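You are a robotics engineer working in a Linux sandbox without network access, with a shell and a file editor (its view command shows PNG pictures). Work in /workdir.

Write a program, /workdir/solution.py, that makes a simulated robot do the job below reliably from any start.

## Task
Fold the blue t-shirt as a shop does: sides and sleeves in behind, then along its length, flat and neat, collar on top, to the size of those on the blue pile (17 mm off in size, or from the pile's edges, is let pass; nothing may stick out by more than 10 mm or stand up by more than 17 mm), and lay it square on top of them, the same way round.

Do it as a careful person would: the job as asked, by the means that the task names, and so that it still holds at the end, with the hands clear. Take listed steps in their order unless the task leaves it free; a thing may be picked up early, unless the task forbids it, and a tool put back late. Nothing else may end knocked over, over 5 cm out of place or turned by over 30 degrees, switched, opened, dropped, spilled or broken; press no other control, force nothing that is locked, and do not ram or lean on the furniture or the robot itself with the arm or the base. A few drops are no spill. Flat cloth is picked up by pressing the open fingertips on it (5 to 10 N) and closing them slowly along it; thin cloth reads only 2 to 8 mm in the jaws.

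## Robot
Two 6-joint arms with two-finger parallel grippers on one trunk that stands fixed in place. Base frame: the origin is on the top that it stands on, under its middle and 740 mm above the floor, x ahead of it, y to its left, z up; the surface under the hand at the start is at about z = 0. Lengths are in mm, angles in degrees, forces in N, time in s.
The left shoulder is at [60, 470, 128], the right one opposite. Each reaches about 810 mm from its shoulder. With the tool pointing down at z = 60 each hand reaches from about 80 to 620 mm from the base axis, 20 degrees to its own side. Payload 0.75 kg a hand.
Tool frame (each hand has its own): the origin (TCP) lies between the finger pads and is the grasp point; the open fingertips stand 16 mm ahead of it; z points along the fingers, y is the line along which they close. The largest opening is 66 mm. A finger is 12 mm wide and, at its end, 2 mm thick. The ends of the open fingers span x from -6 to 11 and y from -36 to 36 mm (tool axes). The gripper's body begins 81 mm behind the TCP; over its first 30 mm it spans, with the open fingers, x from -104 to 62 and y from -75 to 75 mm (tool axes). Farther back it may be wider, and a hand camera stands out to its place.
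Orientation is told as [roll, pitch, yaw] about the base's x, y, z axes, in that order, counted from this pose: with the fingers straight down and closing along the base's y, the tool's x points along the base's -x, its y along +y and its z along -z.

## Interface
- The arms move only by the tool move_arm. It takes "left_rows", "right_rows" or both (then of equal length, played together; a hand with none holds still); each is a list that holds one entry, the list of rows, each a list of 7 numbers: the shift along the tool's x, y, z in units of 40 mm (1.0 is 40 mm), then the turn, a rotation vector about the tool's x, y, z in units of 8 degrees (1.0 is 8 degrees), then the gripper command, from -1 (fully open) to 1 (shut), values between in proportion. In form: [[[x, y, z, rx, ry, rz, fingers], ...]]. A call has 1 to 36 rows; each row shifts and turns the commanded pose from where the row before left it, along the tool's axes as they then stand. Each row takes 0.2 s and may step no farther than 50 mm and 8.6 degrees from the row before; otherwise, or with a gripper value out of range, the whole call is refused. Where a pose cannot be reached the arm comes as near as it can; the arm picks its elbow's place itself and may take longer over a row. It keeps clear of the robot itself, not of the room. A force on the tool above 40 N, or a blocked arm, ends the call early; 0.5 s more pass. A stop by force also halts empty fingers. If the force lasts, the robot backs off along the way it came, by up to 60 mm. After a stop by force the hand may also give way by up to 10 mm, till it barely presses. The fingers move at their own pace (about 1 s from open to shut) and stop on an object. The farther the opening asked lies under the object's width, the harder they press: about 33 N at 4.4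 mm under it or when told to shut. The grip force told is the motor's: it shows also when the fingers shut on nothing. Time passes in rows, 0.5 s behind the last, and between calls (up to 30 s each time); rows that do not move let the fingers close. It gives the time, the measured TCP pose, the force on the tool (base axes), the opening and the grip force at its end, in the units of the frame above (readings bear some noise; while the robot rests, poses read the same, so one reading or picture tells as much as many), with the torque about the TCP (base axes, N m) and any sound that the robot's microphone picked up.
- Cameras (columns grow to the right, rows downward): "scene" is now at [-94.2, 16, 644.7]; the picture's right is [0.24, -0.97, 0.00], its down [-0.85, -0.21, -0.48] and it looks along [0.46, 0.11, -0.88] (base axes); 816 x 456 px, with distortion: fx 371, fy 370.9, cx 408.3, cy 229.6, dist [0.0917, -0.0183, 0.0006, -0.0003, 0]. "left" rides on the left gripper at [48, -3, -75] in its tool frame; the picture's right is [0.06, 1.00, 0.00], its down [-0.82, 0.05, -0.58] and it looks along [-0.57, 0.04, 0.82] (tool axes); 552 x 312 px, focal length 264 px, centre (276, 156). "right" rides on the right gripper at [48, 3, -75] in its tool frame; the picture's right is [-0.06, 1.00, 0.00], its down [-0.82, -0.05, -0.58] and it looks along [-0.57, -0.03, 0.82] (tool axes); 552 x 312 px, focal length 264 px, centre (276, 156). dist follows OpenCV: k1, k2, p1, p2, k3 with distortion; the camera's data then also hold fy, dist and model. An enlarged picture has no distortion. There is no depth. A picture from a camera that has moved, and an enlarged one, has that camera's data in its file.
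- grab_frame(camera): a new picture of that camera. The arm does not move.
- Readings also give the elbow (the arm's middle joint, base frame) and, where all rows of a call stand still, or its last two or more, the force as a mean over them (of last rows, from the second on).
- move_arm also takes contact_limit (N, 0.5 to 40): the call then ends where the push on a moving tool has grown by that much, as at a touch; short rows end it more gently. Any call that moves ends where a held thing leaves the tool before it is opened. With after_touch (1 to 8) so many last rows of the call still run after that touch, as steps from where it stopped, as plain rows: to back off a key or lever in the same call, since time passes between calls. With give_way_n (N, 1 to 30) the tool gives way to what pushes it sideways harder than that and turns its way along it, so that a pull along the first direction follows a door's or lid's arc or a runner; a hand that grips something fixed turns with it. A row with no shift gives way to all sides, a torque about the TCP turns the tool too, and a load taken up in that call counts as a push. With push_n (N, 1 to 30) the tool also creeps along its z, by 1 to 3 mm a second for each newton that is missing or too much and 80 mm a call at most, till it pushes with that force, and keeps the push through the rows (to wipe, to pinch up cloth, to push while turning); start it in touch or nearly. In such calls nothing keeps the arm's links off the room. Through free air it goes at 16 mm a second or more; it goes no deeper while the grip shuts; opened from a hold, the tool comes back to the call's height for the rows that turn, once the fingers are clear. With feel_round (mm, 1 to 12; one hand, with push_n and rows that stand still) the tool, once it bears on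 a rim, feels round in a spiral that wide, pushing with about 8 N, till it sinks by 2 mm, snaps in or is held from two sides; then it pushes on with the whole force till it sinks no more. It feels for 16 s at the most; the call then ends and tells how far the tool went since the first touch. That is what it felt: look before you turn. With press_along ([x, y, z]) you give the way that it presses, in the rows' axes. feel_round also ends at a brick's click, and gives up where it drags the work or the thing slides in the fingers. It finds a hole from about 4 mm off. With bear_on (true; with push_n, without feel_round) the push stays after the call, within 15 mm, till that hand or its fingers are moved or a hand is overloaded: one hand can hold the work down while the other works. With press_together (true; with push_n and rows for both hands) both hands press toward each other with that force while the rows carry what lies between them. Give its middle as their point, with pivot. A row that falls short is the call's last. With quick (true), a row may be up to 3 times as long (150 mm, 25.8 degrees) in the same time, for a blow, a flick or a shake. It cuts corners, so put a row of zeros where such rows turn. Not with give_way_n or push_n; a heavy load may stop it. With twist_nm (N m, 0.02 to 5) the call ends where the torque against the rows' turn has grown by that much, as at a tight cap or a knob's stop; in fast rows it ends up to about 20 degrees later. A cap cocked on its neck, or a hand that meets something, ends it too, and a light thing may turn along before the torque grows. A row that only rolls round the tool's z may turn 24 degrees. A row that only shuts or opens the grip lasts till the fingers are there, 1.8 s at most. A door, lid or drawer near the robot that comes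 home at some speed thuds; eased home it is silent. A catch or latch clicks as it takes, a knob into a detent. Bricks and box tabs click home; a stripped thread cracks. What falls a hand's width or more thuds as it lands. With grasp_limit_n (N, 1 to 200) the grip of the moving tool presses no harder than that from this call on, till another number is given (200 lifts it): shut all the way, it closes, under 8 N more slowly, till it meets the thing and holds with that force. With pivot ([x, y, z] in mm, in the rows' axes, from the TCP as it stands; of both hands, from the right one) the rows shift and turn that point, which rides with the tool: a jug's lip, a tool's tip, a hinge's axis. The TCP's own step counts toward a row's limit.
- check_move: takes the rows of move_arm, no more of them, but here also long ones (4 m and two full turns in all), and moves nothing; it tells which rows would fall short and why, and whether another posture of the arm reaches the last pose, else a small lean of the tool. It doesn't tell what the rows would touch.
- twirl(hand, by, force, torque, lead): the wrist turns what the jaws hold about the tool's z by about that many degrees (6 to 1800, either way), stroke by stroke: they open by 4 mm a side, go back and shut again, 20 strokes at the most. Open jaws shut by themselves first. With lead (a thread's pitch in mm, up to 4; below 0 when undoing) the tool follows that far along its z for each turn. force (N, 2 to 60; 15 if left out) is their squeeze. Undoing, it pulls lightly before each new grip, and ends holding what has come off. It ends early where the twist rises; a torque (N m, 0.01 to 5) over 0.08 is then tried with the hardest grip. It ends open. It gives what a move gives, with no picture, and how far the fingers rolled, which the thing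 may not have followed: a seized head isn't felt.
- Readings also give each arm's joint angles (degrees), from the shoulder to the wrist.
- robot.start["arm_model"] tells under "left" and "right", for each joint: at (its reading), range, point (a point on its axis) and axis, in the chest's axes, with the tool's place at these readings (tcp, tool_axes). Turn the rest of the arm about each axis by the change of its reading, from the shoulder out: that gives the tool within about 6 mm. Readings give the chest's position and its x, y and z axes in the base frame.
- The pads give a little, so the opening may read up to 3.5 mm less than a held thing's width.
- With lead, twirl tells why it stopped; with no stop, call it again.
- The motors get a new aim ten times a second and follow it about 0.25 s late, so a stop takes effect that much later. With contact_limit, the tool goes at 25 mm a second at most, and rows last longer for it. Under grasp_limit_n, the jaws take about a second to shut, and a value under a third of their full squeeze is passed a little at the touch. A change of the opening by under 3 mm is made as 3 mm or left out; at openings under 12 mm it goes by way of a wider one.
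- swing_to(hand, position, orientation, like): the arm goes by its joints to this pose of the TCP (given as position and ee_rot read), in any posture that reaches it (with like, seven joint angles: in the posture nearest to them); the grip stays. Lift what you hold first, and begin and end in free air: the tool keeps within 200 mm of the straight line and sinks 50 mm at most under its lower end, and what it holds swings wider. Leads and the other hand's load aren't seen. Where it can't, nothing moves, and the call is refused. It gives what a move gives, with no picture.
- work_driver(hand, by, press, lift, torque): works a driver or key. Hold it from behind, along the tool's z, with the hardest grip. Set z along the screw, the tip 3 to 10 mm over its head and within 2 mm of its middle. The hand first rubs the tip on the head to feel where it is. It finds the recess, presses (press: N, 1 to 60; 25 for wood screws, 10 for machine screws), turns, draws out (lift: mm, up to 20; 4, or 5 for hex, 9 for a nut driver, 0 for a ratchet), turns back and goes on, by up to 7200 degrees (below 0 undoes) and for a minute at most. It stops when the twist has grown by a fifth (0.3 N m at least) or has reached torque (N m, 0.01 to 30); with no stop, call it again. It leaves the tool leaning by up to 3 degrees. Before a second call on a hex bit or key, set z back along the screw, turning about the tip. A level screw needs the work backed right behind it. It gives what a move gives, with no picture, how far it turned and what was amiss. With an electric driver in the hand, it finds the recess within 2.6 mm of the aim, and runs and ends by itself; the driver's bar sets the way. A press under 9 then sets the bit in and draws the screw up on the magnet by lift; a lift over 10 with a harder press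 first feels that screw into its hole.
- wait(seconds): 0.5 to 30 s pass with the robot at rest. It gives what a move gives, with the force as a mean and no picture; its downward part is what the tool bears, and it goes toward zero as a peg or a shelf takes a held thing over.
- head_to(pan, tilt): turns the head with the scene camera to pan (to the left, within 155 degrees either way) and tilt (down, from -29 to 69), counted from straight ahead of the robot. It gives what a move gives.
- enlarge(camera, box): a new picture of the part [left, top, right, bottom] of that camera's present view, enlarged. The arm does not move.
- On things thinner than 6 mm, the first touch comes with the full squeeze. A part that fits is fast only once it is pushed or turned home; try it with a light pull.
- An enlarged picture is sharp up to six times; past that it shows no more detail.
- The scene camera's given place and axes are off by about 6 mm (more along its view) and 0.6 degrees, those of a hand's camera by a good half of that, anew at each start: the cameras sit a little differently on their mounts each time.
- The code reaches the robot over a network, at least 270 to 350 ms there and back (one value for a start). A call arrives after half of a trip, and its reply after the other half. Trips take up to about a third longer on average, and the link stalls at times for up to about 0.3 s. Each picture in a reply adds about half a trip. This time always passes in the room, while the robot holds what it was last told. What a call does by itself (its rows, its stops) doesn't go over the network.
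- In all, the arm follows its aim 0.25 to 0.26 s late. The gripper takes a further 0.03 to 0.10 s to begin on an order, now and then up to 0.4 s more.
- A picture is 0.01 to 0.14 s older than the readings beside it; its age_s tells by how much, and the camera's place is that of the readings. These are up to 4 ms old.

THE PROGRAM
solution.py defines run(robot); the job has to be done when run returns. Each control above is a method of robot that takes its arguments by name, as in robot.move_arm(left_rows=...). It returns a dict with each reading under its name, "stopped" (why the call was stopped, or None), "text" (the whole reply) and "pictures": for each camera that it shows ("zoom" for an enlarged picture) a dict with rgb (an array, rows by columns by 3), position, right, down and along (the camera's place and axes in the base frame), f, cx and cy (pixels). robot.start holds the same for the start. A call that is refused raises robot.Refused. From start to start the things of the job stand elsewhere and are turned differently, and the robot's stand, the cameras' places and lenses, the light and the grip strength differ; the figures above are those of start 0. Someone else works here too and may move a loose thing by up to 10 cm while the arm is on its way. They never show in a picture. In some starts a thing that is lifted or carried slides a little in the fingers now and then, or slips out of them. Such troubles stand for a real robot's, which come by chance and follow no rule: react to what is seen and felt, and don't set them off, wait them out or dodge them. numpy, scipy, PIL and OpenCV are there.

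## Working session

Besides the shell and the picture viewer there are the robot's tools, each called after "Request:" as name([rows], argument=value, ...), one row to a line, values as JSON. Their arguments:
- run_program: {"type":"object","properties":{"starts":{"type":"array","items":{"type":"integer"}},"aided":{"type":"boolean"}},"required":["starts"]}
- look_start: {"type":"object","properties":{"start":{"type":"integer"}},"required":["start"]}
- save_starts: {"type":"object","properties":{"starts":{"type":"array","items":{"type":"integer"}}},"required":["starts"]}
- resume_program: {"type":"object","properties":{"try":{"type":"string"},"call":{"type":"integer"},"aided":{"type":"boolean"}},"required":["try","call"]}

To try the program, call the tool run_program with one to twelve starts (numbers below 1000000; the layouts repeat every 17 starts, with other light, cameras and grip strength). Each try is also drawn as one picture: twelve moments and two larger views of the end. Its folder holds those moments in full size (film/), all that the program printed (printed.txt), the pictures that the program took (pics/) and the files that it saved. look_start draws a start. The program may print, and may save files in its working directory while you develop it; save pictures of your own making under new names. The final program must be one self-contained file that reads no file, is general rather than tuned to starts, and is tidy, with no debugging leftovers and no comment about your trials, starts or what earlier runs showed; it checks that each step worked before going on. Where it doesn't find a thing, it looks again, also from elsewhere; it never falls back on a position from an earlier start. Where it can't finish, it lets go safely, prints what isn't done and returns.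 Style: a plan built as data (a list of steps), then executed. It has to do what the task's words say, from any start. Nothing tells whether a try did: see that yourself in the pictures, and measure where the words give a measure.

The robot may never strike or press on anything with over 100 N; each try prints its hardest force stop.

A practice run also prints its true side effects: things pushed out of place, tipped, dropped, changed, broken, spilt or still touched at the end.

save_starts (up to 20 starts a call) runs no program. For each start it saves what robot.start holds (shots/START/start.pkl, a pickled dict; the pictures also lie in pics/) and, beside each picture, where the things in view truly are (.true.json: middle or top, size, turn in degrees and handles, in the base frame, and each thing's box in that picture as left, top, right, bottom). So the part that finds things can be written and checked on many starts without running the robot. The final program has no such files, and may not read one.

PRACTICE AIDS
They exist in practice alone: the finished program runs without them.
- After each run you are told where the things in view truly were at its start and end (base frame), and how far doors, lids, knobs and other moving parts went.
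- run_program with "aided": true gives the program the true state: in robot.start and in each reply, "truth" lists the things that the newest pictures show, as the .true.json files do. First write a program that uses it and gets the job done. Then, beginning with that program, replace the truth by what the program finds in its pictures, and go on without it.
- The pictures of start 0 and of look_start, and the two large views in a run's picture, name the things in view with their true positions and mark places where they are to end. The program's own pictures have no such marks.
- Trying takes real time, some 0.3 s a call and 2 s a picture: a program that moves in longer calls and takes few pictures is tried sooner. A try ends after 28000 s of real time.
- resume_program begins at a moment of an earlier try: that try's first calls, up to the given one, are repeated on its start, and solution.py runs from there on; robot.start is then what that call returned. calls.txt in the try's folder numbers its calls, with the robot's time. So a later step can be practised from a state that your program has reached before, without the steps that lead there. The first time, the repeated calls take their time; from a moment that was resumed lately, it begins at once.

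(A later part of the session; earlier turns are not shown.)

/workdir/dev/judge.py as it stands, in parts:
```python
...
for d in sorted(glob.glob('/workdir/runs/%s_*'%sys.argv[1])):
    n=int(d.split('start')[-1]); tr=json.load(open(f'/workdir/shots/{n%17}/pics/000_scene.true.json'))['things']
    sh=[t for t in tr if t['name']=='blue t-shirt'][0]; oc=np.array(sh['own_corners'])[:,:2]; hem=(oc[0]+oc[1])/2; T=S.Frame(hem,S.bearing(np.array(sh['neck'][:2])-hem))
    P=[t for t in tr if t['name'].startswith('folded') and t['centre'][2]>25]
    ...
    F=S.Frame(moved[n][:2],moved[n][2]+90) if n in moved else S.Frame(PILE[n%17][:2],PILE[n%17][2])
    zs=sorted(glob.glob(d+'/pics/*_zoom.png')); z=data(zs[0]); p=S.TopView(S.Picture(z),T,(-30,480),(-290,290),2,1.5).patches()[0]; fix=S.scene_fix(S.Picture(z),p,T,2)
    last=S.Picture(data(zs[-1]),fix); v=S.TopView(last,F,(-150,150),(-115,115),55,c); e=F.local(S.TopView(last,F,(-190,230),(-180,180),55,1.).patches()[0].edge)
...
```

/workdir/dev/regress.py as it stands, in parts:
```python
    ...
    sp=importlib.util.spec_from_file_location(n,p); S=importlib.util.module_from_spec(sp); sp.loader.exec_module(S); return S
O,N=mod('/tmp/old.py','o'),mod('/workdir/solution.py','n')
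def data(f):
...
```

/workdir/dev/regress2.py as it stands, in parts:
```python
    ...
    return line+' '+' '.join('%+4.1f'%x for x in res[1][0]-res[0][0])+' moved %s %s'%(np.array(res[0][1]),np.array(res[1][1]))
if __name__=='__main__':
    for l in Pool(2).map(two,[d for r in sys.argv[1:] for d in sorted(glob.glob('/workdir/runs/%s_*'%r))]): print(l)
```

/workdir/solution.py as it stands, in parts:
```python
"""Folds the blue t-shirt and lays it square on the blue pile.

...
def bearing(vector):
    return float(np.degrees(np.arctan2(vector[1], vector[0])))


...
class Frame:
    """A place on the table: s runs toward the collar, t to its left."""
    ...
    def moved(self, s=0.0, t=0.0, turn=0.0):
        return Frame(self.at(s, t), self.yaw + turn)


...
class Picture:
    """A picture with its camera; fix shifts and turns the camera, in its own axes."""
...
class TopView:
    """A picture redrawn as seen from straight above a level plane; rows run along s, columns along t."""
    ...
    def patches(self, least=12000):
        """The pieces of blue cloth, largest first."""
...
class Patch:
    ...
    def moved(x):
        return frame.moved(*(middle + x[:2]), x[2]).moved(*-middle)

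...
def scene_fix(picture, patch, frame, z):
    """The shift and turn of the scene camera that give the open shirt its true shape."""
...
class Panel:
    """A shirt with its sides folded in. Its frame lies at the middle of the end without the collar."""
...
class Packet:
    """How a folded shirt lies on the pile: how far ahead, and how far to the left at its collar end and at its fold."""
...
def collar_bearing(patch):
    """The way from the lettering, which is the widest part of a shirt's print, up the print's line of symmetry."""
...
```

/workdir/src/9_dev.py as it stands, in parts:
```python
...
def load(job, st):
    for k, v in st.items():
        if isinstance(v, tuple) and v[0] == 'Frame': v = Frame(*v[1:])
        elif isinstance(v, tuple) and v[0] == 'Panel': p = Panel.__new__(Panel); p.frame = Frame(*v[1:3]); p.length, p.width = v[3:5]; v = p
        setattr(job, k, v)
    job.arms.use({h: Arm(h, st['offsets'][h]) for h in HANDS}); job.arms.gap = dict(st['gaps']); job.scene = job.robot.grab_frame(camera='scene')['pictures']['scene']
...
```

```bash
cd /workdir; cat > /tmp/m2.py <<'E'
import sys,glob,json,numpy as np,importlib.util
from PIL import Image
from multiprocessing import Pool
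sp=importlib.util.spec_from_file_location('sol','/workdir/solution.py'); S=importlib.util.module_from_spec(sp); sp.loader.exec_module(S)
def data(f):
    j=json.load(open(f[:-4]+'.json')); j['rgb']=np.array(Image.open(f).convert('RGB')); return j
PILE=[(136,-213,18),(253,-287,-2),(182,-240,7),(108,-236,-4),(192,-231,1),(168,-257,-24),(214,-211,-16),(250,-201,8),(169,-247,-2),(201,-236,-23),(212,-159,14),(134,-231,-8),(263,-305,-24),(160,-218,18),(89,-184,-2),(246,-283,27),(72,-223,18)]
def one(d):
    n=int(d.split('start')[-1]); tr=json.load(open(f'/workdir/shots/{n%17}/pics/000_scene.true.json'))['things']
    sh=[t for t in tr if t['name']=='blue t-shirt'][0]; oc=np.array(sh['own_corners'])[:,:2]; hem=(oc[0]+oc[1])/2; T=S.Frame(hem,S.bearing(np.array(sh['neck'][:2])-hem))
    p=PILE[n%17]; F=S.Frame(p[:2],p[2])
    zs=sorted(glob.glob(d+'/pics/*_zoom.png')); z=data(zs[0]); pa=S.TopView(S.Picture(z),T,(-30,480),(-290,290),2,1.5).patches()[0]; fix=S.scene_fix(S.Picture(z),pa,T,2)
    num=lambda f:int(f.split('/')[-1][:3])
    # first view after the patting = first zoom after the longest gap near the end
    gaps=[(num(b)-num(a),i+1) for i,(a,b) in enumerate(zip(zs,zs[1:])) if i>len(zs)-6]
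    first=max(gaps)[1]
    est=None
    for f in zs[3:first-1]:
        ps=S.TopView(S.Picture(data(f),fix),S.Frame(F.origin,0),(-200,180),(-180,200),32,1.).patches()
        if not ps: continue
        q=min(ps,key=lambda q:np.linalg.norm(q.centre-F.origin[:2]))
        try: top=S.Panel(q,S.collar_bearing(q))
        except Exception as e: continue
        if 200<top.length<245 and 165<top.width<200: est=top.frame.moved(top.length/2,3)
    e=est; out=[]
    for f in (zs[first],zs[-1]):
        k=S.Packet(S.TopView(S.Picture(data(f),fix),e,(-190,230),(-180,180),62,1.).patches()[0],e); out.append('collar %+5.1f fold %+5.1f far %3.0f'%(k.collar_left,k.fold_left,k.far_edge))
    return (n%17,'L%-2d %s pile (%.0f,%.0f,%+.0f) | laid: %s | end: %s'%(n%17,d.split('/')[-1],*e.origin[:2],e.yaw,*out))
if __name__=='__main__':
    with Pool(4) as P:
        for _,l in sorted(P.map(one,sorted(glob.glob('/workdir/runs/03[4-7]_*')))): print(l)
E
timeout 500 python3 /tmp/m2.py
```

```text
L0  035_start5015 pile (135,-213,+19) | laid: collar  -0.5 fold  -0.0 far 102 | end: collar  -0.5 fold  -0.0 far 102
L0  037_start700009 pile (135,-213,+19) | laid: collar  -5.2 fold  +1.9 far 105 | end: collar  -5.1 fold  +1.9 far 105
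L1  035_start5016 pile (250,-287,-2) | laid: collar  -8.6 fold  +7.1 far  92 | end: collar  -8.5 fold  +7.1 far  91
L1  036_start699993 pile (251,-288,-1) | laid: collar  -6.8 fold  -4.6 far 108 | end: collar  -6.8 fold  -4.6 far 108
L1  037_start700010 pile (250,-287,-1) | laid: collar  +1.4 fold  -2.7 far 103 | end: collar  +1.5 fold  -2.8 far 103
L2  034_start5000 pile (181,-240,+7) | laid: collar  +1.6 fold  -5.7 far 103 | end: collar  +1.7 fold  -5.7 far 103
L2  035_start5017 pile (181,-240,+7) | laid: collar  +7.1 fold  -4.8 far  99 | end: collar  +7.1 fold  -4.8 far  99
L2  037_start700011 pile (181,-240,+7) | laid: collar  -1.7 fold  -0.9 far 101 | end: collar  -1.8 fold  -0.9 far 101
L3  034_start5001 pile (108,-236,-3) | laid: collar  -2.3 fold  -2.0 far 107 | end: collar  -2.3 fold  -1.9 far 107
L3  035_start5018 pile (107,-236,-3) | laid: collar  -0.5 fold  +0.1 far  99 | end: collar  -0.5 fold  +0.1 far  99
L3  036_start699995 pile (107,-235,-4) | laid: collar  -4.9 fold  -1.8 far 104 | end: collar  -4.8 fold  -1.7 far 104
L3  037_start700012 pile (107,-236,-4) | laid: collar  +0.6 fold  +2.4 far  94 | end: collar  +0.6 fold  +2.4 far  94
L4  034_start5002 pile (191,-231,+1) | laid: collar +18.5 fold  +0.5 far 102 | end: collar  +1.7 fold  -2.9 far 102
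L4  035_start5019 pile (191,-231,+1) | laid: collar  +5.3 fold  -0.2 far 102 | end: collar  +5.3 fold  -0.2 far 102
L4  037_start700013 pile (192,-231,+1) | laid: collar  +2.0 fold  -1.9 far 105 | end: collar  +2.0 fold  -1.9 far 104
L5  034_start5003 pile (168,-256,-24) | laid: collar -14.0 fold  -1.4 far  94 | end: collar  -7.7 fold  +0.4 far  94
L5  035_start5020 pile (168,-256,-24) | laid: collar -10.5 fold  +0.3 far  96 | end: collar -10.6 fold  +0.3 far  96
L5  037_start700014 pile (168,-256,-24) | laid: collar -19.0 fold  +0.5 far  94 | end: collar -10.8 fold  +2.6 far  95
L6  034_start5004 pile (212,-210,-15) | laid: collar  +3.0 fold  -3.3 far  98 | end: collar  +3.0 fold  -3.3 far  98
L6  036_start699998 pile (211,-210,-15) | laid: collar  -1.0 fold  -3.8 far  99 | end: collar  -1.0 fold  -3.8 far  99
L7  034_start5005 pile (249,-200,+8) | laid: collar  +2.5 fold  +1.8 far  96 | end: collar  +2.5 fold  +1.8 far  96
L7  036_start699999 pile (247,-201,+8) | laid: collar  -2.5 fold  +0.5 far 100 | end: collar  -2.5 fold  +0.5 far 100
L8  034_start5006 pile (168,-246,-1) | laid: collar  -8.7 fold  -4.1 far  91 | end: collar  -8.7 fold  -4.1 far  91
L8  036_start700000 pile (169,-246,-1) | laid: collar  -8.1 fold  -2.7 far 104 | end: collar  -8.1 fold  -2.8 far 104
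L8  037_start700017 pile (168,-245,-1) | laid: collar  -0.7 fold  +1.1 far 100 | end: collar  -0.6 fold  +1.1 far 100
L9  034_start5007 pile (200,-234,-22) | laid: collar  -5.3 fold  -5.3 far  98 | end: collar  -5.3 fold  -5.3 far  98
L9  036_start700001 pile (200,-234,-22) | laid: collar  +4.4 fold  -1.0 far  97 | end: collar  +4.4 fold  -1.0 far  97
L10 034_start5008 pile (211,-159,+14) | laid: collar  -1.4 fold  -2.8 far  97 | end: collar  -1.4 fold  -2.8 far  97
L10 035_start5025 pile (212,-159,+14) | laid: collar  -7.9 fold  -4.3 far 101 | end: collar  -7.9 fold  -4.3 far 101
L10 037_start700019 pile (211,-159,+14) | laid: collar  -0.6 fold  -4.3 far 104 | end: collar  -0.6 fold  -4.3 far 104
L11 034_start5009 pile (135,-231,-7) | laid: collar  +3.8 fold  -4.8 far 102 | end: collar  +4.0 fold  -4.6 far 101
L11 036_start700003 pile (134,-231,-7) | laid: collar  -6.8 fold  +2.2 far  92 | end: collar  -6.8 fold  +2.2 far  92
L12 034_start5010 pile (269,-275,-4) | laid: collar  -3.9 fold  -0.9 far  94 | end: collar  -3.9 fold  -0.9 far  94
L12 035_start5027 pile (270,-277,-4) | laid: collar  +0.1 fold  +1.6 far 101 | end: collar  -0.0 fold  +1.6 far 101
L12 036_start700004 pile (270,-275,-3) | laid: collar  -0.4 fold  +0.4 far  97 | end: collar  -0.4 fold  +0.4 far  97
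L12 037_start700021 pile (270,-276,-3) | laid: collar  +6.7 fold  -1.4 far  97 | end: collar  +6.7 fold  -1.4 far  97
L13 034_start5011 pile (160,-218,+18) | laid: collar  -4.4 fold  -0.5 far  98 | end: collar  -4.4 fold  -0.5 far  98
L13 036_start700005 pile (160,-218,+18) | laid: collar  -7.0 fold  +1.4 far 100 | end: collar  -7.0 fold  +1.4 far 100
L14 035_start5012 pile (88,-183,-1) | laid: collar  -6.6 fold  -3.3 far 103 | end: collar  -6.7 fold  -3.3 far 103
L14 036_start700006 pile (89,-183,-1) | laid: collar  -0.7 fold  -0.8 far  97 | end: collar  -0.7 fold  -0.8 far  97
L15 035_start5013 pile (244,-282,+26) | laid: collar  -1.7 fold  +1.2 far  96 | end: collar  -1.7 fold  +1.1 far  96
L15 036_start700007 pile (245,-284,+26) | laid: collar +15.1 fold  +5.5 far 100 | end: collar  +1.8 fold  +3.8 far  99
L16 035_start5014 pile (77,-248,+1) | laid: collar  -4.0 fold  -5.7 far 109 | end: collar  -4.0 fold  -5.7 far 109
L16 035_start5031 pile (78,-251,+0) | laid: collar  +0.6 fold  +2.2 far 109 | end: collar  +0.6 fold  +2.3 far 109
L16 036_start700008 pile (77,-248,+0) | laid: collar -12.4 fold  -3.4 far 108 | end: collar -12.4 fold  -3.5 far 108
L16 037_start700025 pile (78,-244,+3) | laid: collar  +7.8 fold  -2.7 far 105 | end: collar  +7.8 fold  -2.8 far 106
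```

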